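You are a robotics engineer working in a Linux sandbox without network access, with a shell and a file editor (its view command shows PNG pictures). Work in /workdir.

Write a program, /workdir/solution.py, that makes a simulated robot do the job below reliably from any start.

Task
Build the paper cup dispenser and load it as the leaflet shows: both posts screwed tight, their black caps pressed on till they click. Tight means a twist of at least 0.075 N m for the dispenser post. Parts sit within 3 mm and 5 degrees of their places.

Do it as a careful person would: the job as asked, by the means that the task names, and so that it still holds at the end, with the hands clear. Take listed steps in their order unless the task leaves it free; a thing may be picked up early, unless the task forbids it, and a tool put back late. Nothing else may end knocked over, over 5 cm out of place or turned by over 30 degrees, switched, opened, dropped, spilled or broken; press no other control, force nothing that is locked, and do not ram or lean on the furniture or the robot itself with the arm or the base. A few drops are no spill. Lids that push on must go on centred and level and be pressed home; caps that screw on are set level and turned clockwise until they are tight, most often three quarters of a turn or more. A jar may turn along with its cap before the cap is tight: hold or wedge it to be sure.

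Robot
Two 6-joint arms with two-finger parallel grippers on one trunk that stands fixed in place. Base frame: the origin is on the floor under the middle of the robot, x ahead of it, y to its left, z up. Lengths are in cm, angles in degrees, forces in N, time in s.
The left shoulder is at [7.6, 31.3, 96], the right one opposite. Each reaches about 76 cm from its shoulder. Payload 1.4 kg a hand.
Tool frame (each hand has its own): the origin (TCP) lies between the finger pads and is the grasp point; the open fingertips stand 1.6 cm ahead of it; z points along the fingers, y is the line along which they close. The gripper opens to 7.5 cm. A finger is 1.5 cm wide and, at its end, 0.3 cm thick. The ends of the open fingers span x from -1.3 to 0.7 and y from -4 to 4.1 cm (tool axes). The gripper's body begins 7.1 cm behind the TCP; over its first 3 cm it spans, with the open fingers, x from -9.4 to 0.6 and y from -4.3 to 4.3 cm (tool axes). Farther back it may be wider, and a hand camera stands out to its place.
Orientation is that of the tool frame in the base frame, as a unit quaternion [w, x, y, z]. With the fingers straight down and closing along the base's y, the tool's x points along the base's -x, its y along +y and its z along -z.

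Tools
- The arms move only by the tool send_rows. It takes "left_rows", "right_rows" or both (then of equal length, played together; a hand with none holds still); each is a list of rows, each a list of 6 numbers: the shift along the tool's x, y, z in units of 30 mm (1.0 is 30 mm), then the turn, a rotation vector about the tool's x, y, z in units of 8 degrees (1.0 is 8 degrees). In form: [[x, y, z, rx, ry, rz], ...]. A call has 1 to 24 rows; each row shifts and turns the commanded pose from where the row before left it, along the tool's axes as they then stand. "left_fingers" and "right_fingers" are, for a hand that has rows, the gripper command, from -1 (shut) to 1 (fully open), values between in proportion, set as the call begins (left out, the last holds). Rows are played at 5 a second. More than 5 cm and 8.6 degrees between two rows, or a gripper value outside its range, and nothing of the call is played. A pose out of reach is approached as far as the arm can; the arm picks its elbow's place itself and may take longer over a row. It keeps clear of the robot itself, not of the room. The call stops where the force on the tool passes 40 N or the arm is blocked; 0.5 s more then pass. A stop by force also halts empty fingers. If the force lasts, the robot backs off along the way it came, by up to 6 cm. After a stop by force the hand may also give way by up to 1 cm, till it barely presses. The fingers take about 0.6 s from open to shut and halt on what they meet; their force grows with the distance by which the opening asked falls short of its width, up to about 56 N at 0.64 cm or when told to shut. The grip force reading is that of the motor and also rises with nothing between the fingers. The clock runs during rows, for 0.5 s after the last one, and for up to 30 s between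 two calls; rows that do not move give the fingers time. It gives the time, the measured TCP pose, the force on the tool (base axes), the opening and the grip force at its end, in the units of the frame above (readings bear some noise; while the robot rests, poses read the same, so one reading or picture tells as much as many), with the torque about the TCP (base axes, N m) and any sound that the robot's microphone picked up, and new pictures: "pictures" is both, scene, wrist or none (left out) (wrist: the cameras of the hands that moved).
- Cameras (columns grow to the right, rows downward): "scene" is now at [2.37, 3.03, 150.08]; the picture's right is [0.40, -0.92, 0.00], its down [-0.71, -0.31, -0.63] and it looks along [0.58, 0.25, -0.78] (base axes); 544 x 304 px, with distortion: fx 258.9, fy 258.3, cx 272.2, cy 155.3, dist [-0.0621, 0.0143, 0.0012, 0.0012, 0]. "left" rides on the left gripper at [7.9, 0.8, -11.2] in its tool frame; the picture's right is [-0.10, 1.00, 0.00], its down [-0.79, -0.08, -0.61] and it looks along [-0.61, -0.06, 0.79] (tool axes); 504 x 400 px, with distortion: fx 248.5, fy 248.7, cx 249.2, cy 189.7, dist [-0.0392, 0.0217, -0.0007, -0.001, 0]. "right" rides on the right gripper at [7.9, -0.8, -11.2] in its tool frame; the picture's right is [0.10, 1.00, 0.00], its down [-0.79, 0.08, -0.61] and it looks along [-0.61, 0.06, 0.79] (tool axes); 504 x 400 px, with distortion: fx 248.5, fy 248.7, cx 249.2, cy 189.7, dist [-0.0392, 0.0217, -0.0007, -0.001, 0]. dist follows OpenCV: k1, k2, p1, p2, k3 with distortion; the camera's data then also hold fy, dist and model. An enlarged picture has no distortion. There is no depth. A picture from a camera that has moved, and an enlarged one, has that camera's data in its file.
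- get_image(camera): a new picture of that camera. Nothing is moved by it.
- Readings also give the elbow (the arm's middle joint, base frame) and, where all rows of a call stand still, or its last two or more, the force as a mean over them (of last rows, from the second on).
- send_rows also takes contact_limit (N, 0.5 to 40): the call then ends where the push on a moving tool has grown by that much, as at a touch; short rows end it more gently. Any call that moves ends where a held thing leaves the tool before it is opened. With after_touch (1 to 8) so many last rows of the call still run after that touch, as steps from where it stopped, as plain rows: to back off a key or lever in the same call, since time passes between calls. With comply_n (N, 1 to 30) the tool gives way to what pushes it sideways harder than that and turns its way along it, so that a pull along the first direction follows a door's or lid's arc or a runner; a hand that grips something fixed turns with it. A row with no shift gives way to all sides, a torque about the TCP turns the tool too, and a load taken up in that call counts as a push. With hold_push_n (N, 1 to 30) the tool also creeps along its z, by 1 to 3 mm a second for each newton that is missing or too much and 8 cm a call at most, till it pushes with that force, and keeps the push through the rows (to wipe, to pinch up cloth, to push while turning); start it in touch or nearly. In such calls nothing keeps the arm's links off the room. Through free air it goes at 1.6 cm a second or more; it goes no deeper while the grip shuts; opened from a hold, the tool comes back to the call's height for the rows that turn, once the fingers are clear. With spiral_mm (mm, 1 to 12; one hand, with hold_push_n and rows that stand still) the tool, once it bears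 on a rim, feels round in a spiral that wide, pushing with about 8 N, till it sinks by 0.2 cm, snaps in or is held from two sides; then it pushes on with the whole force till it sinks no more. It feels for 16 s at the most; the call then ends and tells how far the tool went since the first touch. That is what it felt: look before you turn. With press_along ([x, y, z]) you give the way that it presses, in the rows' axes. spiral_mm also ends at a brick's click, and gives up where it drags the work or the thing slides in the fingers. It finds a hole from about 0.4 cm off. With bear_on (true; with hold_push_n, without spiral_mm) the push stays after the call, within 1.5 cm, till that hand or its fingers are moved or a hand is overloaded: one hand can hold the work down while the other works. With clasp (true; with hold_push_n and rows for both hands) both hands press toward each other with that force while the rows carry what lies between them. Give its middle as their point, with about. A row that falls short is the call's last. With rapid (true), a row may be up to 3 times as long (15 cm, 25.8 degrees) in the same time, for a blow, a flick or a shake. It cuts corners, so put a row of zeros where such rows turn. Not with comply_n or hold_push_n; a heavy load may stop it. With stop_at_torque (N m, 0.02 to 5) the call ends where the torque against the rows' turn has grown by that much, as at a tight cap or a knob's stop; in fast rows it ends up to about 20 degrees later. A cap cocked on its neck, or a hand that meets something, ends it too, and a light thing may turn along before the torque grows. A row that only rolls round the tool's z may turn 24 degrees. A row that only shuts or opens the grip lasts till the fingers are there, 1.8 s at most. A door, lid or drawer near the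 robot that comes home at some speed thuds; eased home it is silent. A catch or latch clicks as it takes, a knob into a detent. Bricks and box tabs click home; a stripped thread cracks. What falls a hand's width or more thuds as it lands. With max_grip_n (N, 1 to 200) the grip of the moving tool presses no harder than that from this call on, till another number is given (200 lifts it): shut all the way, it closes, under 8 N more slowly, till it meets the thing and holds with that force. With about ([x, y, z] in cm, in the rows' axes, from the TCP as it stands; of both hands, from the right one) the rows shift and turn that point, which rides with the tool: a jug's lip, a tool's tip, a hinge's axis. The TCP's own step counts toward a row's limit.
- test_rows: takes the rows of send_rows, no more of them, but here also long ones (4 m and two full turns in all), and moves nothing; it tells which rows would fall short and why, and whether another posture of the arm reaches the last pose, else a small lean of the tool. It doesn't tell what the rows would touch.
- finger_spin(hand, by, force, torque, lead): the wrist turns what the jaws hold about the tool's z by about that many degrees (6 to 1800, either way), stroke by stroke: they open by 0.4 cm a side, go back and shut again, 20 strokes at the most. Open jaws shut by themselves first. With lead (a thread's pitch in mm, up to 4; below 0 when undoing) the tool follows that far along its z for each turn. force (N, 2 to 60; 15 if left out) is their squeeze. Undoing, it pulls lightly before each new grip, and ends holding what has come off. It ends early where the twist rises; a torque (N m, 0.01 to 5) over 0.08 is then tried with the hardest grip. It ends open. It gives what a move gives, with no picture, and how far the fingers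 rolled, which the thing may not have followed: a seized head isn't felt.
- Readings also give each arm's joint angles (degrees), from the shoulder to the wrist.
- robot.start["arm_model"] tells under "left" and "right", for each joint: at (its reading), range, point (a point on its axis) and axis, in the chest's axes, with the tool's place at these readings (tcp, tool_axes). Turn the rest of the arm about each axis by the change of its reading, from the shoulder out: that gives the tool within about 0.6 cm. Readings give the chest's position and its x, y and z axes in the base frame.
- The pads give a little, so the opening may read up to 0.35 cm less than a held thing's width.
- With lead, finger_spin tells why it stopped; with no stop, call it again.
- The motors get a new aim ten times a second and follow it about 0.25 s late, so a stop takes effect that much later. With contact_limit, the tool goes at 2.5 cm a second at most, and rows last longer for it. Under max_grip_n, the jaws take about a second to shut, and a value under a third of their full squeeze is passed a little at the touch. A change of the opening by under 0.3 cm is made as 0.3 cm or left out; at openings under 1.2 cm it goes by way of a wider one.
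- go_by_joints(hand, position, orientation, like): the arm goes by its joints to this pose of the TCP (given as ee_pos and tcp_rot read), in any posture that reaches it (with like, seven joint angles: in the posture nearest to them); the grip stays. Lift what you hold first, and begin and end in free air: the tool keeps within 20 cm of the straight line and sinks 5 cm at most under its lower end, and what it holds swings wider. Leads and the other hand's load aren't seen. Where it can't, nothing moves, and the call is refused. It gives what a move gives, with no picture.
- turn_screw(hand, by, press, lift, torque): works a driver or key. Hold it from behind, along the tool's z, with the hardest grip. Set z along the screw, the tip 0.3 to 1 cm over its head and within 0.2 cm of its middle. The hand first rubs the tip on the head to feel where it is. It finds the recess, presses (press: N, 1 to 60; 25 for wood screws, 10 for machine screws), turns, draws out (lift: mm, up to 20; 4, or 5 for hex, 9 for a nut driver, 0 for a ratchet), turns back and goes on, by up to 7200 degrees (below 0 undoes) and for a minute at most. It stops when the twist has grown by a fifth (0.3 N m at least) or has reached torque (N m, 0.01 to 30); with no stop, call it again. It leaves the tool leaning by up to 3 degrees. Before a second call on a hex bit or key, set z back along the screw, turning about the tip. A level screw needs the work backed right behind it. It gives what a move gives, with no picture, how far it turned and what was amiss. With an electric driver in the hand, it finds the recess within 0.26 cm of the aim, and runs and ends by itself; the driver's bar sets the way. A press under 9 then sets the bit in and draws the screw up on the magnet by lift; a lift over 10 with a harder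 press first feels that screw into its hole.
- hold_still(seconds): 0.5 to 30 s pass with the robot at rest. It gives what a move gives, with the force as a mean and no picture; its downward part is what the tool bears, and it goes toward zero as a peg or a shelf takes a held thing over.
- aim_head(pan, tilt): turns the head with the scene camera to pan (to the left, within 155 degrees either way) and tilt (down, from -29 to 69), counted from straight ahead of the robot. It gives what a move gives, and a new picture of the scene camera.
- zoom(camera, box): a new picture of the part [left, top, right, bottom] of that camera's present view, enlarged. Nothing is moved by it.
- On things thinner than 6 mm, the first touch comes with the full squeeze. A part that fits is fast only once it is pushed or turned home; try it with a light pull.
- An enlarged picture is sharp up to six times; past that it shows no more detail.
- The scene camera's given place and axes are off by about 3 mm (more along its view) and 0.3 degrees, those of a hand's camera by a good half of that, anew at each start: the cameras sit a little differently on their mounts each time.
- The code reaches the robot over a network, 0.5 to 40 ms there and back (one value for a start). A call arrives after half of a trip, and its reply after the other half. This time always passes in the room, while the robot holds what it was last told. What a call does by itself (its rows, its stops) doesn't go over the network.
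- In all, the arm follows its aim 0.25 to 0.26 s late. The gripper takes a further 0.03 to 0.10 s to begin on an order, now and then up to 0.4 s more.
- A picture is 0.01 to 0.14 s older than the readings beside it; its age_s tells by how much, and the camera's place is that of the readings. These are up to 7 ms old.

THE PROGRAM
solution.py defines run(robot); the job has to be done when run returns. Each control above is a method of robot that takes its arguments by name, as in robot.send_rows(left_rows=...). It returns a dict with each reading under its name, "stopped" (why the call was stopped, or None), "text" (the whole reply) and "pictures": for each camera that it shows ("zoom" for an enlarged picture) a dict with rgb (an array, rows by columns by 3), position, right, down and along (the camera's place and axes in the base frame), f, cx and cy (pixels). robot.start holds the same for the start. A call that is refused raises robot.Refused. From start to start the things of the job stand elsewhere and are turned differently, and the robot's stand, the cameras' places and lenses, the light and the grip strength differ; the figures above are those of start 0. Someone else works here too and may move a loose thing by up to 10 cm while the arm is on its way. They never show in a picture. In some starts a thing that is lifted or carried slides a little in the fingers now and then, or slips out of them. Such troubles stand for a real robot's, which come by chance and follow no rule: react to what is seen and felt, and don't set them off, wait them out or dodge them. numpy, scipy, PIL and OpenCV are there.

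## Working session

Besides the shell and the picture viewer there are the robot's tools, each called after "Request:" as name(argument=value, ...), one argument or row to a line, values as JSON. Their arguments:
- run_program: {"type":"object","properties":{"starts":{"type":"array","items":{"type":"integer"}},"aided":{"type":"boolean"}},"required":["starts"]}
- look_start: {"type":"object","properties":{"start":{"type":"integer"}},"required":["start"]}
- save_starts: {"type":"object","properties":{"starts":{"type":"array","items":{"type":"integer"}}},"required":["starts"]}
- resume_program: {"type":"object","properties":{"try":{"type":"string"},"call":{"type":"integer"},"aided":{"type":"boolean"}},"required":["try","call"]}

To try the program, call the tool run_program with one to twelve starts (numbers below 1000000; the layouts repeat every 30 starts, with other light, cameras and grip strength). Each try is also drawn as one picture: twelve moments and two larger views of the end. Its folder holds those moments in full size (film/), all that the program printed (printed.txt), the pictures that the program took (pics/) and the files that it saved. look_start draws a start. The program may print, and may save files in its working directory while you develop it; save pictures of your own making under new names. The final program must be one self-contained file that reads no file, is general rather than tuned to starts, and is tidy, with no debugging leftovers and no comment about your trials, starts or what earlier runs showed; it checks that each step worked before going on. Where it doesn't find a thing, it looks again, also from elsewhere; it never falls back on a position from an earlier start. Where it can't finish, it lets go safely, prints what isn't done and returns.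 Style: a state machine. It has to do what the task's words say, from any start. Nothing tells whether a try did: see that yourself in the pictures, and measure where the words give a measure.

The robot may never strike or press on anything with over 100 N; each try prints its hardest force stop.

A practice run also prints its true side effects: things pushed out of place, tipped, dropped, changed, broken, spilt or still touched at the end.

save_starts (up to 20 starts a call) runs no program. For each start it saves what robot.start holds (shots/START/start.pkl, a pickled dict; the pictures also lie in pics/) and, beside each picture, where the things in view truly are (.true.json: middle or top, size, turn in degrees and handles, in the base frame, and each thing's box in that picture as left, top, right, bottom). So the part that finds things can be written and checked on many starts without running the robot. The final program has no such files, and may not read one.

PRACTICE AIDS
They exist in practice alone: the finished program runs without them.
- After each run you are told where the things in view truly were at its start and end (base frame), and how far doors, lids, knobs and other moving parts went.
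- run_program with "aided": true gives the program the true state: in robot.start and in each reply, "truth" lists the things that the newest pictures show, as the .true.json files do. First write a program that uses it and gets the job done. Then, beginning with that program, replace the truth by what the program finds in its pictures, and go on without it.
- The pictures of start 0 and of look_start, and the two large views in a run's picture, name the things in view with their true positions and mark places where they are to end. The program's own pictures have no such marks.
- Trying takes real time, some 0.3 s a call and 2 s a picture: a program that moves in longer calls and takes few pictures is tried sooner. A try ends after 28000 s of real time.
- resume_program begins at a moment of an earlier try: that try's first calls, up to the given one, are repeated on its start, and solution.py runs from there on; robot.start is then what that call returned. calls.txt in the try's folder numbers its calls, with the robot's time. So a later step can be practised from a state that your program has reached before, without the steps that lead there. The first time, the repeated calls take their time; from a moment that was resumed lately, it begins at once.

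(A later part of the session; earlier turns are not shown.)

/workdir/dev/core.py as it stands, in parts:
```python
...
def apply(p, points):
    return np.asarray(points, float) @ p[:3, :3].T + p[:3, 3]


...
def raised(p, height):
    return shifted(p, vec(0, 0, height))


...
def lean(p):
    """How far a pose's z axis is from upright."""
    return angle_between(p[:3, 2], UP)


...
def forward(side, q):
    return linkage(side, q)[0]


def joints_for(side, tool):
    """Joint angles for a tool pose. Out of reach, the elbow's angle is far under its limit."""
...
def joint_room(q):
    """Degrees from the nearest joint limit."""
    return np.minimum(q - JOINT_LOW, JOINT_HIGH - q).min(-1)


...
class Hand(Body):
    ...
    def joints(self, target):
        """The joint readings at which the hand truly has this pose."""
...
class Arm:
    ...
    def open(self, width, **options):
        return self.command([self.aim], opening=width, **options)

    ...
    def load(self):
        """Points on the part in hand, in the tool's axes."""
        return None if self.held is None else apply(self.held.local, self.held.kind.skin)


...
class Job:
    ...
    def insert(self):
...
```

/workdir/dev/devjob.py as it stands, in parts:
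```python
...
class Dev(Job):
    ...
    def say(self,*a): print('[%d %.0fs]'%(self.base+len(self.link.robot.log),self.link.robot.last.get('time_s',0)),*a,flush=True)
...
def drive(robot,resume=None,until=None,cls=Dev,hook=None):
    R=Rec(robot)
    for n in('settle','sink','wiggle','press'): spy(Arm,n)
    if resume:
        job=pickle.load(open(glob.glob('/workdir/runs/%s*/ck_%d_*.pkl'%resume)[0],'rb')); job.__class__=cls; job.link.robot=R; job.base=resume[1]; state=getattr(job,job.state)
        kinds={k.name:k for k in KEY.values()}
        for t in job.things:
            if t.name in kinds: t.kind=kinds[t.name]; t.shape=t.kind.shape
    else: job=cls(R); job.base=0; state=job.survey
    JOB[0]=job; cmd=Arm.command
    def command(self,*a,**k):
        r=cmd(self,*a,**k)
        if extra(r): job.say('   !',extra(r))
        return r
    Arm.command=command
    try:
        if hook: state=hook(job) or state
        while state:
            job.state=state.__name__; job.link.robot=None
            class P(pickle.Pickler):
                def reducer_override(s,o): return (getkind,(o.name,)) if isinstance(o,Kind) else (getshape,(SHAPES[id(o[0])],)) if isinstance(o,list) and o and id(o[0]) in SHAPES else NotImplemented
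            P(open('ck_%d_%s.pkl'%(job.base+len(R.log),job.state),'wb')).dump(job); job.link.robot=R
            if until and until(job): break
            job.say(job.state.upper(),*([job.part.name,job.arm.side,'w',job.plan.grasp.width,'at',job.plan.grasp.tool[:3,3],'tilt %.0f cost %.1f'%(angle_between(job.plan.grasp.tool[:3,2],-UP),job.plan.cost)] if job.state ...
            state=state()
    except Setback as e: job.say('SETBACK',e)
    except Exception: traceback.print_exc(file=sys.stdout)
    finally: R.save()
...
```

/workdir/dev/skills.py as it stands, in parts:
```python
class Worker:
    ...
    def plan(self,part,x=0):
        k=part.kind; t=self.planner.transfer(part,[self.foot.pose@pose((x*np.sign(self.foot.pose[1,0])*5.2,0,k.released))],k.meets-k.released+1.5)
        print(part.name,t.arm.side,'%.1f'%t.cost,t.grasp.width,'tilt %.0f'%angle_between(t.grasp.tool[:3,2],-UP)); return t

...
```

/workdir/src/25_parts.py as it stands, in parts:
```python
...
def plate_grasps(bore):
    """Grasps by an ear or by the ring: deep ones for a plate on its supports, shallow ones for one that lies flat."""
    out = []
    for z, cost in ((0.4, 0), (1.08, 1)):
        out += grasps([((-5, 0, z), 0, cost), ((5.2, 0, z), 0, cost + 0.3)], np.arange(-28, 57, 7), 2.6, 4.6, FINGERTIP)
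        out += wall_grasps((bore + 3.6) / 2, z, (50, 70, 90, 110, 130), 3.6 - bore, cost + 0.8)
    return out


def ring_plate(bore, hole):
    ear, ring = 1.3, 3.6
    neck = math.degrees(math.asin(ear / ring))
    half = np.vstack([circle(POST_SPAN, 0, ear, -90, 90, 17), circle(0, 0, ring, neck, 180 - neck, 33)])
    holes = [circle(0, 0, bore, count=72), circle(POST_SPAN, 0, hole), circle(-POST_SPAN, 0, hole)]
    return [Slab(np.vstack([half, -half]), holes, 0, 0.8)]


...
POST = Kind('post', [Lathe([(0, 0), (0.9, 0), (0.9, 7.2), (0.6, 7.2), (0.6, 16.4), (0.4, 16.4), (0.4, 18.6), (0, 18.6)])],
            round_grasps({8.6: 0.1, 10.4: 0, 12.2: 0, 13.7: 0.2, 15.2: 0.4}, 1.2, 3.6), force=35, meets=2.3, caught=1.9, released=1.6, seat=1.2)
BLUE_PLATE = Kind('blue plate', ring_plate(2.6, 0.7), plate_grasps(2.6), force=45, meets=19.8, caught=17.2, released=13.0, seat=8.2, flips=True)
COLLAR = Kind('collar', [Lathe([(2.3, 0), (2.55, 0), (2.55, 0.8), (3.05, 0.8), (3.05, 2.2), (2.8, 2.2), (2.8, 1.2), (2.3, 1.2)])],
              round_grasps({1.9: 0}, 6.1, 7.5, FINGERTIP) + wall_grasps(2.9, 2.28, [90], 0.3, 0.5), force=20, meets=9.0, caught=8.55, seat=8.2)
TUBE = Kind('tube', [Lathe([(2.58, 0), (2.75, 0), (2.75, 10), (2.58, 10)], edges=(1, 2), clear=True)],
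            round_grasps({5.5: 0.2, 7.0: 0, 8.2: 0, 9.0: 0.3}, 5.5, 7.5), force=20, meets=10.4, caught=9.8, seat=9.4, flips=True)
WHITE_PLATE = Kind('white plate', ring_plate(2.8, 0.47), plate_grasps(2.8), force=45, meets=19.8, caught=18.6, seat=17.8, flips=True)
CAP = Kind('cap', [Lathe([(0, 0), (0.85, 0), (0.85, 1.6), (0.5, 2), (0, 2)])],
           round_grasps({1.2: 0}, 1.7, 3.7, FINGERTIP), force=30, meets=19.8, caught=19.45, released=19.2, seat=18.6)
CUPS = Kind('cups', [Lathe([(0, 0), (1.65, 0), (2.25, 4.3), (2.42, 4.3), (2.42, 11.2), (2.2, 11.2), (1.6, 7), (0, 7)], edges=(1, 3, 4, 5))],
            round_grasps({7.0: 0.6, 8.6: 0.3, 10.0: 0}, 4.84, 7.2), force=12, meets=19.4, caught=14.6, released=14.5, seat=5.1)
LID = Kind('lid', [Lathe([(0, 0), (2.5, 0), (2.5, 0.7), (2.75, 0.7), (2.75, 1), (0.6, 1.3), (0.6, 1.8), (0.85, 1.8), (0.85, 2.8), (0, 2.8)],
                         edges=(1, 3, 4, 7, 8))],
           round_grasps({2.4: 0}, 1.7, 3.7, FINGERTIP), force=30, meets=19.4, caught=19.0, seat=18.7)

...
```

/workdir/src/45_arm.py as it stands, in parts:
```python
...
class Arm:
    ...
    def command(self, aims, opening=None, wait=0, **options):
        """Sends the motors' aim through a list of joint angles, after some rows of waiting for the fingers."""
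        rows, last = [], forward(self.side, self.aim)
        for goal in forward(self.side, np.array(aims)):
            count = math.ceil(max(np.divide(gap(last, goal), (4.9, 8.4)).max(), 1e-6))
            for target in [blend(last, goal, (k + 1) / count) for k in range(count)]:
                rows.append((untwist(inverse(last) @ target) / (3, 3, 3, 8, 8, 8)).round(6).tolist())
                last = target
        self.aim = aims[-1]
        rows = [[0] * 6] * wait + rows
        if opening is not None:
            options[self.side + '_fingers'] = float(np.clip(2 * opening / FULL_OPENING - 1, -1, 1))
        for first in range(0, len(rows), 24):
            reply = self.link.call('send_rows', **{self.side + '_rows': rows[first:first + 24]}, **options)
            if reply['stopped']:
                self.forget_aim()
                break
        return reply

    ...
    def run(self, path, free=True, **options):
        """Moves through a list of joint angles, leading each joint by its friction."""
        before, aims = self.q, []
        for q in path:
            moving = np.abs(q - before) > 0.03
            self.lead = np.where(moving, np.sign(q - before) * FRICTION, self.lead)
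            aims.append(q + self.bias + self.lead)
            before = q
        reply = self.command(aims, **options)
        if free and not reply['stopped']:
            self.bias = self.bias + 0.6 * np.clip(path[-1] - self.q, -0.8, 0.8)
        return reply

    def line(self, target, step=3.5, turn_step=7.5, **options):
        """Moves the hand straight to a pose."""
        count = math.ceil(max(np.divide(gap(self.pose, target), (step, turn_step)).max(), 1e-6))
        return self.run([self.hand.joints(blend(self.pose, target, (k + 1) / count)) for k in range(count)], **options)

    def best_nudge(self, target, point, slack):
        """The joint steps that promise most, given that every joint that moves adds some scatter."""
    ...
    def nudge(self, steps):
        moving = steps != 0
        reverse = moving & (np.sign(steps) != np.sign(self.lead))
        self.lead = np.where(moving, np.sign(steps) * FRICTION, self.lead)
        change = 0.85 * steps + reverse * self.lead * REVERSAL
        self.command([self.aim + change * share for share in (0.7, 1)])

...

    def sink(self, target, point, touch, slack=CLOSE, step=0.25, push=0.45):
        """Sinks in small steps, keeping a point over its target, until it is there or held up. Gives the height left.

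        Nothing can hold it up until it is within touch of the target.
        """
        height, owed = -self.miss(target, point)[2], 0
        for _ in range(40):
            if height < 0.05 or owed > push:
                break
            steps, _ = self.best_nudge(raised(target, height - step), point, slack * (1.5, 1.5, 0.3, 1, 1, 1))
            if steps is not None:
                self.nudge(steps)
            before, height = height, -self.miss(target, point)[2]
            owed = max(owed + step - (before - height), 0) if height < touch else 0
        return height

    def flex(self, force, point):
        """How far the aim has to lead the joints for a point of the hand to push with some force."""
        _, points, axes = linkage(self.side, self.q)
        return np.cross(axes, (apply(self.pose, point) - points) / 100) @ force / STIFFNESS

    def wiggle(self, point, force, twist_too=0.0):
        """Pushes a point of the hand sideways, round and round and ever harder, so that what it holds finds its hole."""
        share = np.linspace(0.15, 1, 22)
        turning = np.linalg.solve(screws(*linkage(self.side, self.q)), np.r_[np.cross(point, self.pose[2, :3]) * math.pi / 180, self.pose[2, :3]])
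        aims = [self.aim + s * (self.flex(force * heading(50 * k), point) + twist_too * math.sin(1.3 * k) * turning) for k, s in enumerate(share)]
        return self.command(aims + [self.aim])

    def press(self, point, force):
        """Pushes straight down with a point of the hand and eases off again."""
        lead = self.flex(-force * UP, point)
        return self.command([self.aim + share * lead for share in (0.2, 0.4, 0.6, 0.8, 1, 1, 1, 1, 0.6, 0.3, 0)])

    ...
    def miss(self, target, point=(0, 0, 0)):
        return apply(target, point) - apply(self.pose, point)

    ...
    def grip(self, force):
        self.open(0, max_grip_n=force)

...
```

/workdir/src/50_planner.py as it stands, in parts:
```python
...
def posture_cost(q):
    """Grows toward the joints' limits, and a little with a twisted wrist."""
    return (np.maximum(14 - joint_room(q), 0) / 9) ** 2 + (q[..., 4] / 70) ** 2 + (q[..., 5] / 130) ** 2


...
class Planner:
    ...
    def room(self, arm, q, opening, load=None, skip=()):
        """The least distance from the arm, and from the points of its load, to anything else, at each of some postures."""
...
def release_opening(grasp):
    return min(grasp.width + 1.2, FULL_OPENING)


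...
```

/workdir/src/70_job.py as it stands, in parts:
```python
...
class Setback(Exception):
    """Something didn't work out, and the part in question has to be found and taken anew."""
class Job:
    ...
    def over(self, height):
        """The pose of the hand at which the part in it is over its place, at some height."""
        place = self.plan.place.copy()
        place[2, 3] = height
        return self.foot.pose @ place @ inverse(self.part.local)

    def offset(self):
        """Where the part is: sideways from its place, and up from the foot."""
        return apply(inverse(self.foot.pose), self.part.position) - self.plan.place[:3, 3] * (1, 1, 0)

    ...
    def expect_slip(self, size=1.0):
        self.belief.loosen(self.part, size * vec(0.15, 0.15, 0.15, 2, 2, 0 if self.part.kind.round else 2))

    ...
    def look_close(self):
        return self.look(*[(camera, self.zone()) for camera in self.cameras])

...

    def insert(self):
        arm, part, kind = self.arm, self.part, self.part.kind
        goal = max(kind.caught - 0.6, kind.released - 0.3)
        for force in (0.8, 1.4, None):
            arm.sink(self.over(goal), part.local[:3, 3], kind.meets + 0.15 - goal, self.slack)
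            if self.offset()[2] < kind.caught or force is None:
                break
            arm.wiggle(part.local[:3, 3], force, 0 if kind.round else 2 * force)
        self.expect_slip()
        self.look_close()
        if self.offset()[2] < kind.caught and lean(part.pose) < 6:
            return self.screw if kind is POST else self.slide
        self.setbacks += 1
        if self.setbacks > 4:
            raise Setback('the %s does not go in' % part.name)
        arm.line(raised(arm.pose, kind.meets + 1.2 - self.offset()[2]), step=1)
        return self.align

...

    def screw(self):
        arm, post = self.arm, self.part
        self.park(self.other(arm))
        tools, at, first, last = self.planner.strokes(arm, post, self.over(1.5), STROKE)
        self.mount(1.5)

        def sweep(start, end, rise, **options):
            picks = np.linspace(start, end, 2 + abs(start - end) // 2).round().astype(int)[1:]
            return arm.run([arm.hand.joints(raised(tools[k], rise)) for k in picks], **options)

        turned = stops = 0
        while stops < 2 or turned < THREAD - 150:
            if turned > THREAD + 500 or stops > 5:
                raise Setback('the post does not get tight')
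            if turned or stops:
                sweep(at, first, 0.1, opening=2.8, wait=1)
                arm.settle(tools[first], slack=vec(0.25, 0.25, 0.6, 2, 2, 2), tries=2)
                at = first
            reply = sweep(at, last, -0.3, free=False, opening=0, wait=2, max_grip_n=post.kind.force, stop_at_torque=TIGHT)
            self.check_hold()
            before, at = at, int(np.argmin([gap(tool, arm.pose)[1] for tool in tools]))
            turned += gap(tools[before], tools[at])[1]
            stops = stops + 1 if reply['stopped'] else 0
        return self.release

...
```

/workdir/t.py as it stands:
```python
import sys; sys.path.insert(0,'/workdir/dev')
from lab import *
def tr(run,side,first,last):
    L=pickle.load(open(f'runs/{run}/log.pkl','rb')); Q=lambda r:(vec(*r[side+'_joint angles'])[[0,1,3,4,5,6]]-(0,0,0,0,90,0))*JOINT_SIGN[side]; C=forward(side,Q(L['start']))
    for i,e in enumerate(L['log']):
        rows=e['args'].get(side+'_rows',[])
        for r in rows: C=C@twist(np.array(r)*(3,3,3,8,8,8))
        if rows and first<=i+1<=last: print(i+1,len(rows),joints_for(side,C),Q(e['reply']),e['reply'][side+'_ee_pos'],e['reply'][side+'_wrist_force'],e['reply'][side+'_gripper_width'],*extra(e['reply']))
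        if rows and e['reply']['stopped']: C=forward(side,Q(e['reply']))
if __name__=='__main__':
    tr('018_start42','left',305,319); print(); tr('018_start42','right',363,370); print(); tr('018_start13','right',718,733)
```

View /workdir/m.png

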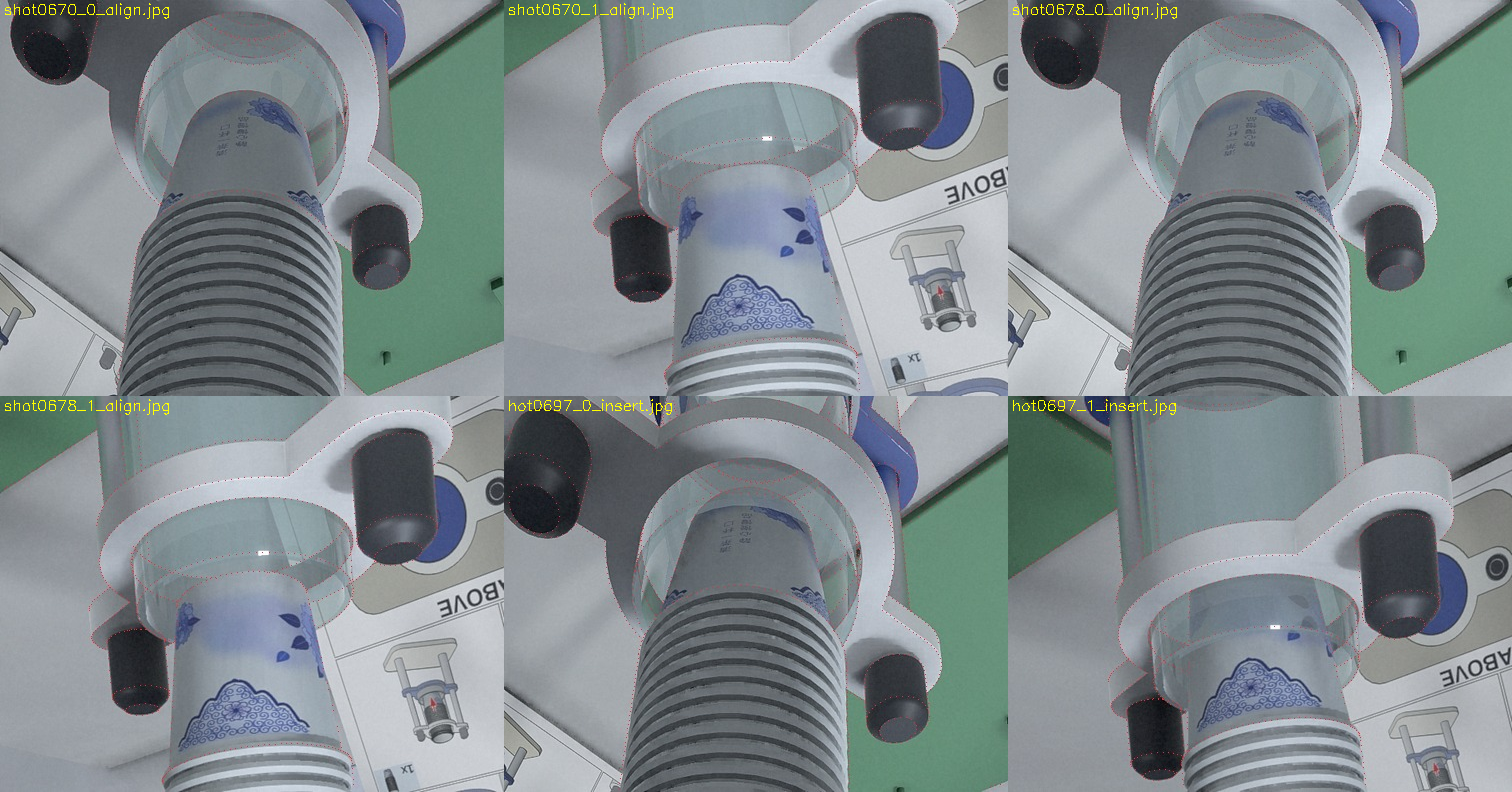

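```bash
cd /workdir && python - <<'E'
import sys; sys.path.insert(0,'dev')
from devjob import *
for r in ('018_start47','018_start13'):
  fs=sorted(glob.glob(f'runs/{r}/ck_*'),key=lambda f:int(f.split('ck_')[1].split('_')[0]))
  for f in fs:
    if 'carry' in f or 'choose' in f:
        j=pickle.load(open(f,'rb')); print(f.split('/')[-1],*[a.bias for a in j.arms.values()])
E
grep -n "stopped\|!" runs/018_start47/printed.txt | head -8; python - <<'E'
import sys; sys.path.insert(0,'/workdir'); sys.path.insert(0,'/workdir/dev')
import os; os.chdir('/workdir')
from t import *
tr('018_start47','left',84,96)
E
```

```text
ck_18_choose.pkl [ 0.03  0.28 -0.23  0.14 -0.07 -0.09] [-0.    0.13 -0.2   0.07  0.08 -0.09]
ck_34_carry.pkl [-0.02 -0.34  0.03 -0.18 -0.18  0.08] [-0.    0.13 -0.2   0.07  0.08 -0.09]
ck_97_choose.pkl [-0.1  -0.   -0.21  0.17 -0.1  -0.19] [ 0.04 -0.01 -0.08 -0.06 -0.07 -0.06]
ck_109_carry.pkl [-0.24  0.48  0.04 -0.13  0.07 -0.22] [ 0.04 -0.32 -0.44 -0.08 -0.08 -0.03]
ck_168_choose.pkl [-0.34  0.41 -0.41 -0.21 -0.06  0.09] [ 0.05 -0.22 -0.17 -0.19 -0.24 -0.45]
ck_186_carry.pkl [-0.01  0.33 -0.66  0.11 -0.32 -0.05] [-0.24 -0.63  0.31 -0.1  -0.06 -0.04]
ck_361_choose.pkl [-0.08  0.18 -0.33 -0.09 -0.55 -0.36] [ 0.12 -0.15  0.21 -0.57 -0.49 -0.18]
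ck_374_carry.pkl [-0.02  0.51 -0.34 -0.11 -0.43 -0.05] [-0.14 -0.63  0.57 -0.36 -0.26 -0.15]
ck_417_choose.pkl [ 0.17  0.11 -0.34 -0.08 -0.31 -0.32] [ 0.05 -0.22  0.57 -0.77 -0.34 -0.04]
ck_435_carry.pkl [-0.11  0.55 -0.88  0.3  -0.23 -0.12] [-0.16 -0.7   0.66 -0.47 -0.18  0.03]
ck_478_choose.pkl [ 0.38 -0.06 -0.16 -0.   -0.86 -0.26] [ 0.21 -0.58  0.51 -0.38 -0.66 -0.01]
ck_492_carry.pkl [ 0.14  0.42 -0.25 -0.13 -0.38 -0.15] [-0.12 -0.45  0.61 -0.76 -0.44 -0.28]
ck_539_choose.pkl [ 0.41 -0.06 -0.12  0.05 -0.7  -0.11] [-0.01 -1.16  1.66 -1.3  -0.27 -0.3 ]
ck_552_carry.pkl [ 0.11  0.22 -0.32  0.12 -0.79 -0.1 ] [-0.49 -1.21  1.44 -0.82  0.01  0.17]
ck_585_choose.pkl [ 0.45  0.06 -0.14 -0.22 -0.85 -0.37] [-0.01 -0.73  1.12 -1.   -0.47  0.  ]
ck_603_carry.pkl [-0.1  -0.12 -0.09 -0.04 -0.72  0.06] [-0.49 -1.03  1.05 -0.65 -0.03  0.3 ]
ck_644_choose.pkl [ 0.31 -0.22  0.03 -0.16 -0.64 -0.24] [-0.12 -0.86  1.04 -0.78 -0.19 -0.09]
ck_660_carry.pkl [-0.17  0.26 -0.22 -0.14 -0.32  0.17] [ 0.09 -0.76  0.72 -0.59 -0.33  0.02]
ck_18_choose.pkl [ 0.37  0.29 -0.27  0.2  -0.05 -0.31] [-0.24  0.25 -0.27  0.06 -0.01  0.32]
ck_30_carry.pkl [-0.11 -0.26 -0.73  0.06 -0.07 -0.08] [-0.24  0.25 -0.27  0.06 -0.01  0.32]
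ck_91_choose.pkl [ 0.01 -0.24 -0.08  0.07 -0.08 -0.25] [-0.48  0.15 -0.16 -0.18  0.05  0.37]
ck_103_carry.pkl [ 0.09  0.15  0.05 -0.05 -0.06 -0.27] [-0.55 -0.59  0.32 -0.47 -0.19  0.06]
ck_189_choose.pkl [ 0.21  0.02  0.32 -0.35 -0.27 -0.3 ] [ 0.05 -0.02  0.38  0.21 -0.19 -0.22]
ck_202_carry.pkl [ 0.02 -0.29  0.37 -0.52 -0.54 -0.09] [ 0.11 -0.34  0.12  0.35 -0.24 -0.32]
ck_295_choose.pkl [-0.01 -1.12  0.92 -0.36 -0.43 -0.14] [ 0.03  0.04 -0.36  0.21 -0.28 -0.07]
ck_309_carry.pkl [-0.11 -0.32  0.26  0.07 -0.15 -0.18] [ 0.28 -0.25 -0.37  0.49 -0.38 -0.44]
ck_351_choose.pkl [-0.08 -1.96  1.7  -1.16 -0.39 -0.13] [ 0.26 -0.08 -0.32  0.3  -0.28 -0.12]
ck_368_carry.pkl [ 0.09 -1.06  1.14 -0.99 -0.35 -0.22] [ 0.21 -0.23 -0.36  0.38 -0.26 -0.4 ]
ck_410_choose.pkl [-0.02 -0.94  0.45 -0.16 -0.33  0.05] [ 0.3  -0.04 -0.61  0.52 -0.56 -0.09]
ck_426_carry.pkl [ 0.13 -0.46 -0.03 -0.12 -0.24 -0.36] [ 0.06 -0.77 -0.04  0.67 -0.79 -0.  ]
ck_477_choose.pkl [ 0.03 -0.8   0.08 -0.46 -0.12 -0.2 ] [ 0.14  1.17 -1.48  1.07 -0.31 -0.61]
ck_495_carry.pkl [-0.2  -0.34 -0.05  0.33 -0.22 -0.34] [ 0.15  0.69 -1.    0.93 -0.25 -0.49]
ck_567_choose.pkl [-0.03 -0.76  0.45 -0.07 -0.45 -0.1 ] [ 0.11  0.3  -0.81  0.72 -0.39 -0.09]
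ck_581_carry.pkl [ 0.02 -0.28  0.15 -0.14 -0.3  -0.29] [ 0.35 -0.24 -0.15  0.38 -0.29 -0.16]
ck_703_choose.pkl [-0.05 -0.39  0.15 -0.51 -0.34  0.01] [-0.01 -0.06  0.04 -0.54  0.09 -0.06]
ck_721_carry.pkl [-0.41  0.09 -0.05 -0.33 -0.21 -0.12] [ 0.19  1.59 -1.4   0.2   0.52 -1.07]
36:[91 207s]    ! ['stopped in row 12 (left hand): the torque grew by the amount asked; the commanded pose is now the measured one']
38:[93 212s]    ! ['stopped in row 7 (left hand): the torque grew by the amount asked; the commanded pose is now the measured one']
75:[161 396s]    ! ['stopped in row 12 (right hand): the torque grew by the amount asked; the commanded pose is now the measured one']
77:[164 401s]    ! ['stopped in row 5 (right hand): the torque grew by the amount asked; the commanded pose is now the measured one']
84 17 [-37.72  24.19 100.3   39.96  23.59  65.7 ] [-37.4  23.8 100.7  39.6  23.4  65.2] [40.49, 7.36, 87.42] [-4.1, 4.0, -0.3] 2.8
85 18 [-29.62  24.46 101.17  38.15 -22.57 -57.6 ] [-29.7  23.7 101.2  38.2 -22.6 -57.3] [40.09, 7.15, 87.31] [-6.0, 1.4, 1.2] 1.09
86 17 [-37.71  24.1  100.41  39.97  23.57  65.66] [-37.3  23.7 100.8  39.6  23.2  64.9] [40.42, 7.39, 87.41] [-3.1, 4.6, -0.3] 2.8
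87 18 [-29.64  24.43 101.22  38.16 -22.45 -57.47] [-29.8  23.9 101.1  38.2 -22.4 -57.3] [40.09, 7.12, 87.16] [-7.2, 2.2, 1.2] 1.09
88 17 [-37.74  24.08 100.46  39.98  23.69  65.79] [-37.4  23.9 100.8  39.5  23.5  65.2] [40.43, 7.44, 87.27] [-3.9, 4.3, -0.9] 2.8
89 18 [-29.64  24.28 101.23  38.2  -22.52 -57.51] [-29.8  23.6 101.7  37.6 -22.1 -57.2] [40.06, 7.21, 87.13] [-3.9, -0.1, 0.3] 1.09
90 17 [-37.74  23.87 100.46  40.02  23.61  65.75] [-37.3  23.6 100.8  39.7  23.5  65. ] [40.4, 7.46, 87.5] [-3.0, 4.7, 0.1] 2.8
91 18 [-29.64  24.31 101.25  38.12 -22.58 -57.43] [-32.5  17.8 110.4  21.6  -4.6  -6.4] [40.39, 7.09, 87.73] [0.8, -0.1, 0.7] 1.09 stopped in row 12 (left hand): the torque grew by the amount asked; the commanded pose is now the measured one
92 11 [-37.75  23.97 100.45  39.96  23.57  65.85] [-37.5  23.3 101.1  39.4  23.3  65.7] [40.36, 7.31, 87.54] [-1.3, 2.4, -0.3] 2.8
93 18 [-29.59  24.51 101.08  38.22 -22.53 -57.75] [-35.5  18.8 108.4  25.9  13.8  33.3] [40.55, 7.32, 87.76] [-2.8, 1.8, -0.1] 1.09 stopped in row 7 (left hand): the torque grew by the amount asked; the commanded pose is now the measured one
94 1 [-35.5  18.8 108.4  25.9  13.8  33.3] [-35.6  18.8 108.4  25.9  13.8  33.4] [40.52, 7.28, 87.79] [-0.7, 0.5, 0.6] 2.38
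95 4 [-37.86  11.63 106.33  34.72  14.69  35.43] [-37.6  12.2 106.9  34.4  14.5  35.5] [38.28, 7.26, 91.91] [-0.4, 0.0, -3.3] 2.38
```

```bash
cd /workdir && python - <<'E'
import re
def sub(f,a,b,n=1):
    s=open(f).read(); assert s.count(a)>=1,(f,a); open(f,'w').write(s.replace(a,b) if n==0 else s.replace(a,b,n))
f='src/25_parts.py'
sub(f,"ring_plate(2.6, 0.7), plate_grasps(2.6), force=45, meets=19.8, caught=17.2, released=13.0, seat=8.2","ring_plate(2.65, 0.65), plate_grasps(2.65), force=60, meets=19.8, caught=17.0, released=13.0, seat=8.4")
sub(f,"meets=9.0, caught=8.55, seat=8.2","meets=9.2, caught=8.8, seat=8.4")
sub(f,"meets=10.4, caught=9.8, seat=9.4","meets=10.6, caught=10.1, seat=9.6")
sub(f,"ring_plate(2.8, 0.47), plate_grasps(2.8), force=45, meets=19.8, caught=18.6, seat=17.8","ring_plate(2.82, 0.45), plate_grasps(2.82), force=60, meets=19.8, caught=18.6, seat=17.6")
sub(f,"(0.85, 0), (0.85, 1.6), (0.5, 2)","(0.85, 0), (0.85, 1.64), (0.5, 2)")
sub(f,"force=30, meets=19.8, caught=19.45, released=19.2, seat=18.6","force=60, meets=19.8, caught=19.2, seat=18.4")
sub(f,"meets=19.4, caught=14.6, released=14.5, seat=5.1","meets=19.6, caught=14.6, released=14.0, seat=5.3")
sub(f,"(2.5, 0), (2.5, 0.7), (2.75, 0.7), (2.75, 1), (0.6, 1.3), (0.6, 1.8)","(2.48, 0), (2.48, 0.7), (2.75, 0.7), (2.75, 1), (0.68, 1.3), (0.68, 1.8)")
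sub(f,"force=30, meets=19.4, caught=19.0, seat=18.7","force=60, meets=19.6, caught=19.3, seat=18.9")
sub(f,"(50, 70, 90, 110, 130)","(70, 90, 110)")
f='src/45_arm.py'
sub(f,"""            self.bias = self.bias + 0.6 * np.clip(path[-1] - self.q, -0.8, 0.8)
        return reply
""","""            miss = path[-1] - self.q
            self.bias = self.bias + miss - 0.4 * np.clip(miss, -0.6, 0.6)
            drift = self.bias - 0.75 * np.clip(self.bias, -0.8, 0.8)
            self.aim, self.bias = self.aim - drift, self.bias - drift
        return reply
""")
s=open(f).read(); a=s.index("    def sink("); b=s.index("    def flex(")
s=s[:a]+'''    def owed(self, point):
        """How far the aim lies under the hand, friction apart. It grows where the hand is held up."""
        here, aimed = forward(self.side, np.array([self.q, self.aim - self.bias - self.lead]))
        return (apply(here, point) - apply(aimed, point))[2]

    def feed(self, target, point, slack=None, push=0.8):
        """Sinks with a point over its target and tells whether it got there. With a slack, it steers closely on the way."""
        for _ in range(40):
            height, owed = -self.miss(target, point)[2], max(self.owed(point), 0)
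            if height < 0.06 or owed > push:
                break
            steps = None if slack is None else self.best_nudge(raised(target, height - 0.25), point, slack * (1.5, 1.5, 0.3, 1, 1, 1))[0]
            if steps is None:
                stride = min(0.8, height + 0.1, push + 0.4 - owed)
                self.run([self.hand.joints(raised(target, height - owed - share * stride)) for share in (0.5, 1)], free=False)
            else:
                self.nudge(steps)
        return height < 0.06

'''+s[b:]
s=s.replace("rows = [[0] * 6] * wait + rows","rows = [[0, 0, 0, 0, 0, 0.02 * (-1) ** k] for k in range(wait)] + rows")
s=s.replace('''        return self.command([self.aim + share * lead for share in (0.2, 0.4, 0.6, 0.8, 1, 1, 1, 1, 0.6, 0.3, 0)])''','''        return self.command([self.aim + share * lead for share in (0.2, 0.4, 0.6, 0.8, 0.95, 1, 0.99, 1, 0.6, 0.3, 0)])''')
open(f,'w').write(s)
f='src/50_planner.py'
sub(f,'''    """Grows toward the joints' limits, and a little with a twisted wrist."""
    return (np.maximum(14 - joint_room(q), 0) / 9) ** 2 + (q[..., 4] / 70) ** 2 + (q[..., 5] / 130) ** 2''','''    """Grows toward the joints' limits and a stretched elbow, and a little with a twisted wrist."""
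    limits = (np.maximum(14 - joint_room(q), 0) / 9) ** 2 + (np.maximum(50 - q[..., 2], 0) / 18) ** 2
    return limits + (q[..., 4] / 70) ** 2 + (q[..., 5] / 130) ** 2''')
f='src/70_job.py'
s=open(f).read(); a=s.index("    def insert("); b=s.index("    def screw(")
s=s[:a]+'''    def lower(self, height, slack=None, wiggles=(0.8, 1.3, 1.8)):
        """Lowers the part to a height, wiggling it where it is held up, and tells whether it got there."""
        arm, point = self.arm, self.part.local[:3, 3]
        for force in wiggles:
            if arm.feed(self.over(height), point, slack):
                return True
            arm.wiggle(point, force, 0 if self.part.kind.round else 2 * force)
        return arm.feed(self.over(height), point, slack)

    def insert(self):
        arm, part, kind = self.arm, self.part, self.part.kind
        if self.lower(max(kind.meets - 0.6, kind.caught - 0.1), self.slack):
            self.lower(kind.caught - 0.1)
        self.expect_slip()
        self.look_close()
        if self.offset()[2] < kind.caught + 0.1 and lean(part.pose) < 6:
            return self.screw if kind is POST else self.slide
        self.setbacks += 1
        if self.setbacks > 4:
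            raise Setback('the %s does not go in' % part.name)
        arm.line(raised(arm.pose, kind.meets + 1.2 - self.offset()[2]), step=1)
        return self.align

    def slide(self):
        arm, part = self.arm, self.part
        heights = np.arange(self.offset()[2], part.kind.seat - 0.3, -0.2)
        q = joints_for(arm.side, np.array([self.over(height) for height in heights]))
        free = (joint_room(q) > 3) & (self.planner.room(arm, q, release_opening(self.plan.grasp), skip=[part]) > 0.3)
        lowest = min(heights[max(np.argmin(np.r_[free, False]) - 1, 0)], part.kind.released)
        self.lower(max(lowest, part.kind.seat + 0.4))
        self.lower(lowest, wiggles=())
        return self.press if part.kind in (CAP, LID) else self.release

    def press(self):
        for force in (10, 16, 22, 28, 34):
            if 'click' in self.arm.press(self.part.local[:3, 3], force)['text']:
                break
        return self.release

'''+s[b:]
s=s.replace("sweep(at, first, 0.1, opening=2.8, wait=1)","sweep(at, first, 0.1, opening=2.8, wait=2)").replace("opening=0, wait=2,","opening=0, wait=4,")
open(f,'w').write(s)
sub('dev/devjob.py',"for n in('settle','sink','wiggle','press')","for n in('settle','feed','wiggle','press')")
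E
cat > solution.py <<'E'
import sys; sys.path.insert(0,'/workdir/dev')
from devjob import *
class T(Dev):
    def press(self):
        for force in (6,10,14,18,22,26,30,34):
            r=self.arm.press(self.part.local[:3, 3], force); self.say(force,'N',self.arm.force,self.arm.opening)
            self.expect_slip(); self.look_close()
            if 'click' in r['text']: break
        return self.release
def run(robot): drive(robot,resume=('018_start47',578),cls=T,hook=lambda j:j.arm.grip(60) and None)
E
python -c "
import sys; sys.path.insert(0,'dev'); import devjob"
```

```text
(no output)
```

Request:
resume_program(
  try="018_start47",
  call=578,
  aided=true,
)

```text
start 47: the program ran to its end; ended at 836 s after 1 calls; force stops 0; side effects: cups cap0 is still touched; picture: runs/019_start47/film.png
truly, at the start (base frame, cm): dispenser foot middle [41.6, 3.4, 74.1], turned -76.0 degrees; blue ring plate middle [39.3, 32.0, 75.0], turned 0.0 degrees; rubber collar middle [41.0, 23.2, 74.9], turned -14.0 degrees; clear dispenser tube middle [62.0, 24.4, 78.0], turned -81.0 degrees; white ring plate middle [39.3, -29.0, 75.0], turned 0.0 degrees; tasting cup stack middle [52.4, -14.2, 79.4], turned -136.0 degrees; dispenser lid middle [42.3, -18.0, 75.2], turned -90.0 degrees; dispenser post middle [52.8, 33.5, 83.1], turned -90.0 degrees; post cap middle [32.4, 11.1, 74.0], turned 177.0 degrees; post cap middle [39.8, -10.4, 74.0], turned -138.0 degrees; second dispenser parts board middle [43.3, -23.5, 73.9], turned -90.0 degrees; first dispenser parts board middle [43.3, 26.5, 73.9], turned -90.0 degrees
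truly, at the end (base frame, cm): dispenser foot middle [41.7, 3.5, 74.1], turned -75.0 degrees; blue ring plate middle [41.7, 3.5, 81.8], turned -75.0 degrees; rubber collar middle [41.7, 3.5, 82.5], turned -22.0 degrees; clear dispenser tube middle [41.7, 3.5, 87.6], turned -115.0 degrees; white ring plate middle [41.7, 3.5, 91.0], turned 105.0 degrees; tasting cup stack middle [52.4, -14.2, 79.4], turned -136.0 degrees; dispenser lid middle [42.3, -18.0, 75.2], turned -90.0 degrees; dispenser post middle [40.4, 8.5, 83.5], turned -121.0 degrees; dispenser post middle [43.0, -1.5, 83.5], turned -53.0 degrees; post cap middle [40.4, 8.5, 92.6], turned 174.0 degrees; post cap middle [39.8, -10.4, 74.0], turned -138.0 degrees; first dispenser parts board middle [43.3, 26.5, 73.9], turned -90.0 degrees; second dispenser parts board middle [43.3, -23.5, 73.9], turned -90.0 degrees; dispenser leaflet middle [77.9, 7.6, 86.3], turned -92.0 degrees
Traceback (most recent call last):
  File "/workdir/dev/devjob.py", line 66, in drive
    P(open('ck_%d_%s.pkl'%(job.base+len(R.log),job.state),'wb')).dump(job); job.link.robot=R
    ~~~~~~~~~~~~~~~~~~~~~~~~~~~~~~~~~~~~~~~~~~~~~~~~~~~~~~~~~~~~~~~~~^^^^^
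_pickle.PicklingError: Can't pickle <class '<run_path>.T'>: import of module '<run_path>' failed
calls 1 real 5
```

```bash
cd /workdir && cat > dev/exp.py <<'E'
from devjob import *
class T(Dev):
    def press(self):
        for force in (6,10,14,18,22,26,30,34):
            r=self.arm.press(self.part.local[:3, 3], force); self.say(force,'N',self.arm.force,self.arm.opening)
            self.expect_slip(); self.look_close()
            if 'click' in r['text']: break
        return self.release
def go(robot): drive(robot,resume=('018_start47',578),cls=T,hook=lambda j:j.arm.grip(60) and None)
E
cat > solution.py <<'E'
import sys; sys.path.insert(0,'/workdir/dev')
from exp import go
def run(robot): go(robot)
E
```

```text
(no output)
```

Request:
resume_program(
  try="018_start47",
  call=578,
  aided=true,
)

```text
start 47: the program ran to its end; ended at 1104 s after 255 calls; force stops 0; side effects: none; picture: runs/020_start47/film.png
truly, at the start (base frame, cm): dispenser foot middle [41.6, 3.4, 74.1], turned -76.0 degrees; blue ring plate middle [39.3, 32.0, 75.0], turned 0.0 degrees; rubber collar middle [41.0, 23.2, 74.9], turned -14.0 degrees; clear dispenser tube middle [62.0, 24.4, 78.0], turned -81.0 degrees; white ring plate middle [39.3, -29.0, 75.0], turned 0.0 degrees; tasting cup stack middle [52.4, -14.2, 79.4], turned -136.0 degrees; dispenser lid middle [42.3, -18.0, 75.2], turned -90.0 degrees; dispenser post middle [52.8, 33.5, 83.1], turned -90.0 degrees; post cap middle [32.4, 11.1, 74.0], turned 177.0 degrees; post cap middle [39.8, -10.4, 74.0], turned -138.0 degrees; second dispenser parts board middle [43.3, -23.5, 73.9], turned -90.0 degrees; first dispenser parts board middle [43.3, 26.5, 73.9], turned -90.0 degrees
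truly, at the end (base frame, cm): dispenser foot middle [41.7, 3.5, 74.1], turned -75.0 degrees; blue ring plate middle [41.7, 3.5, 81.8], turned -75.0 degrees; rubber collar middle [41.7, 3.5, 82.5], turned -21.0 degrees; clear dispenser tube middle [41.7, 3.5, 87.6], turned -114.0 degrees; white ring plate middle [41.7, 3.5, 91.0], turned 105.0 degrees; tasting cup stack middle [41.7, 3.5, 84.0], turned -100.0 degrees; dispenser lid middle [41.7, 3.5, 93.3], turned -64.0 degrees; dispenser post middle [40.4, 8.5, 83.5], turned -121.0 degrees; dispenser post middle [43.0, -1.5, 83.5], turned -53.0 degrees; post cap middle [40.4, 8.5, 92.4], turned 175.0 degrees; post cap middle [43.0, -1.5, 92.4], turned -159.0 degrees; first dispenser parts board middle [43.3, 26.5, 73.9], turned -90.0 degrees; second dispenser parts board middle [43.3, -23.5, 73.9], turned -90.0 degrees
ops so far: 2']
[813 1080s]    press ['stops so far: 2'] off [-0.03  0.05 19.06] lean 0.3 lag [-0.18  0.75 -0.21  0.35 -0.54  0.37]
[813 1080s] 18 N [-2.6 -1.5 -0.8] 1.65
[815 1080s]   look ['rz', 'lz'] 0.58/321 moved [-0.02  0.01 -0.  ] 0.2 off [-0.04  0.04 19.06] lean 0.5 yaw 0.0 true-est [ 0.04  0.01 -0.12] tilt 0 z0 18.9
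[816 1084s]    ! ['stops so far: 2']
[816 1084s]    press ['stops so far: 2'] off [-0.01  0.03 19.06] lean 0.6 lag [-0.11  0.7  -0.11  0.22 -0.65  0.27]
[816 1084s] 22 N [-0.5 -0.2  1.9] 1.65
[818 1084s]   look ['rz', 'lz'] 0.58/322 moved [ 0.02  0.03 -0.  ] 0.1 off [-0.04  0.06 19.06] lean 0.6 yaw 0.0 true-est [ 0.01  0.02 -0.12] tilt 0 z0 18.9
[819 1087s]    ! ['stops so far: 2']
[819 1087s]    press ['stops so far: 2'] off [-0.04  0.1  19.07] lean 0.6 lag [-0.09  0.56  0.14  0.08 -0.64  0.27]
[819 1087s] 26 N [0.9 2.5 3.1] 1.65
[821 1087s]   look ['rz', 'lz'] 0.58/319 moved [-0.01  0.01 -0.02] 0.2 off [-0.04  0.09 19.06] lean 0.7 yaw 0.0 true-est [-0.03  0.1  -0.12] tilt 0 z0 18.9
[822 1090s]    ! ['stops so far: 3', 'stopped in row 8 (right hand): the arm was blocked; the commanded pose is now the measured one']
[822 1090s]    press ['stops so far: 3', 'stopped in row 8 (right hand): the arm was blocked; the commanded pose is now the measured one'] off [-0.12  0.14 18.99] lean 0.6 lag [-0.09 -0.34 -0.45 -0.32 -0.02  0.05]
[822 1090s] 30 N [-0.2  0.2  2.7] 1.65
[824 1090s]   look ['rz', 'lz'] 0.56/318 moved [0.04 0.   0.08] 0.3 off [-0.11  0.18 19.07] lean 0.8 yaw 0.0 true-est [ 0.    0.01 -0.13] tilt 0 z0 18.9
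[825 1092s]    ! ['stops so far: 4', 'stopped in row 7 (right hand): the arm was blocked; the commanded pose is now the measured one']
[825 1092s]    press ['stops so far: 4', 'stopped in row 7 (right hand): the arm was blocked; the commanded pose is now the measured one'] off [-0.13  0.21 19.03] lean 0.5 lag [-0.09 -0.34 -0.45 -0.32 -0.02  0.05]
[825 1092s] 34 N [0.2 0.3 3. ] 1.65
[827 1092s]   look ['rz', 'lz'] 0.57/319 moved [-0.02 -0.05 -0.  ] 0.2 off [-0.08  0.18 19.02] lean 0.7 yaw 0.0 true-est [ 0.    0.04 -0.08] tilt 0 z0 18.9
[827 1092s] RELEASE
[828 1094s]    ! ['stops so far: 4']
[829 1095s]    ! ['stops so far: 4']
[829 1095s] INSPECT
[831 1095s]   look ['rz', 'sz'] 0.53/301 moved [0.08 0.04 0.12] 0.8 off [ 0.01  0.06 19.02] lean 0.8 yaw 0.0 true-est [-0.03  0.04 -0.08] tilt 0 z0 18.9
[831 1095s] CHOOSE
[831 1095s] FINISH
[832 1099s]    ! ['stops so far: 4']
[833 1104s]    ! ['stops so far: 4']
calls 255 real 770
```

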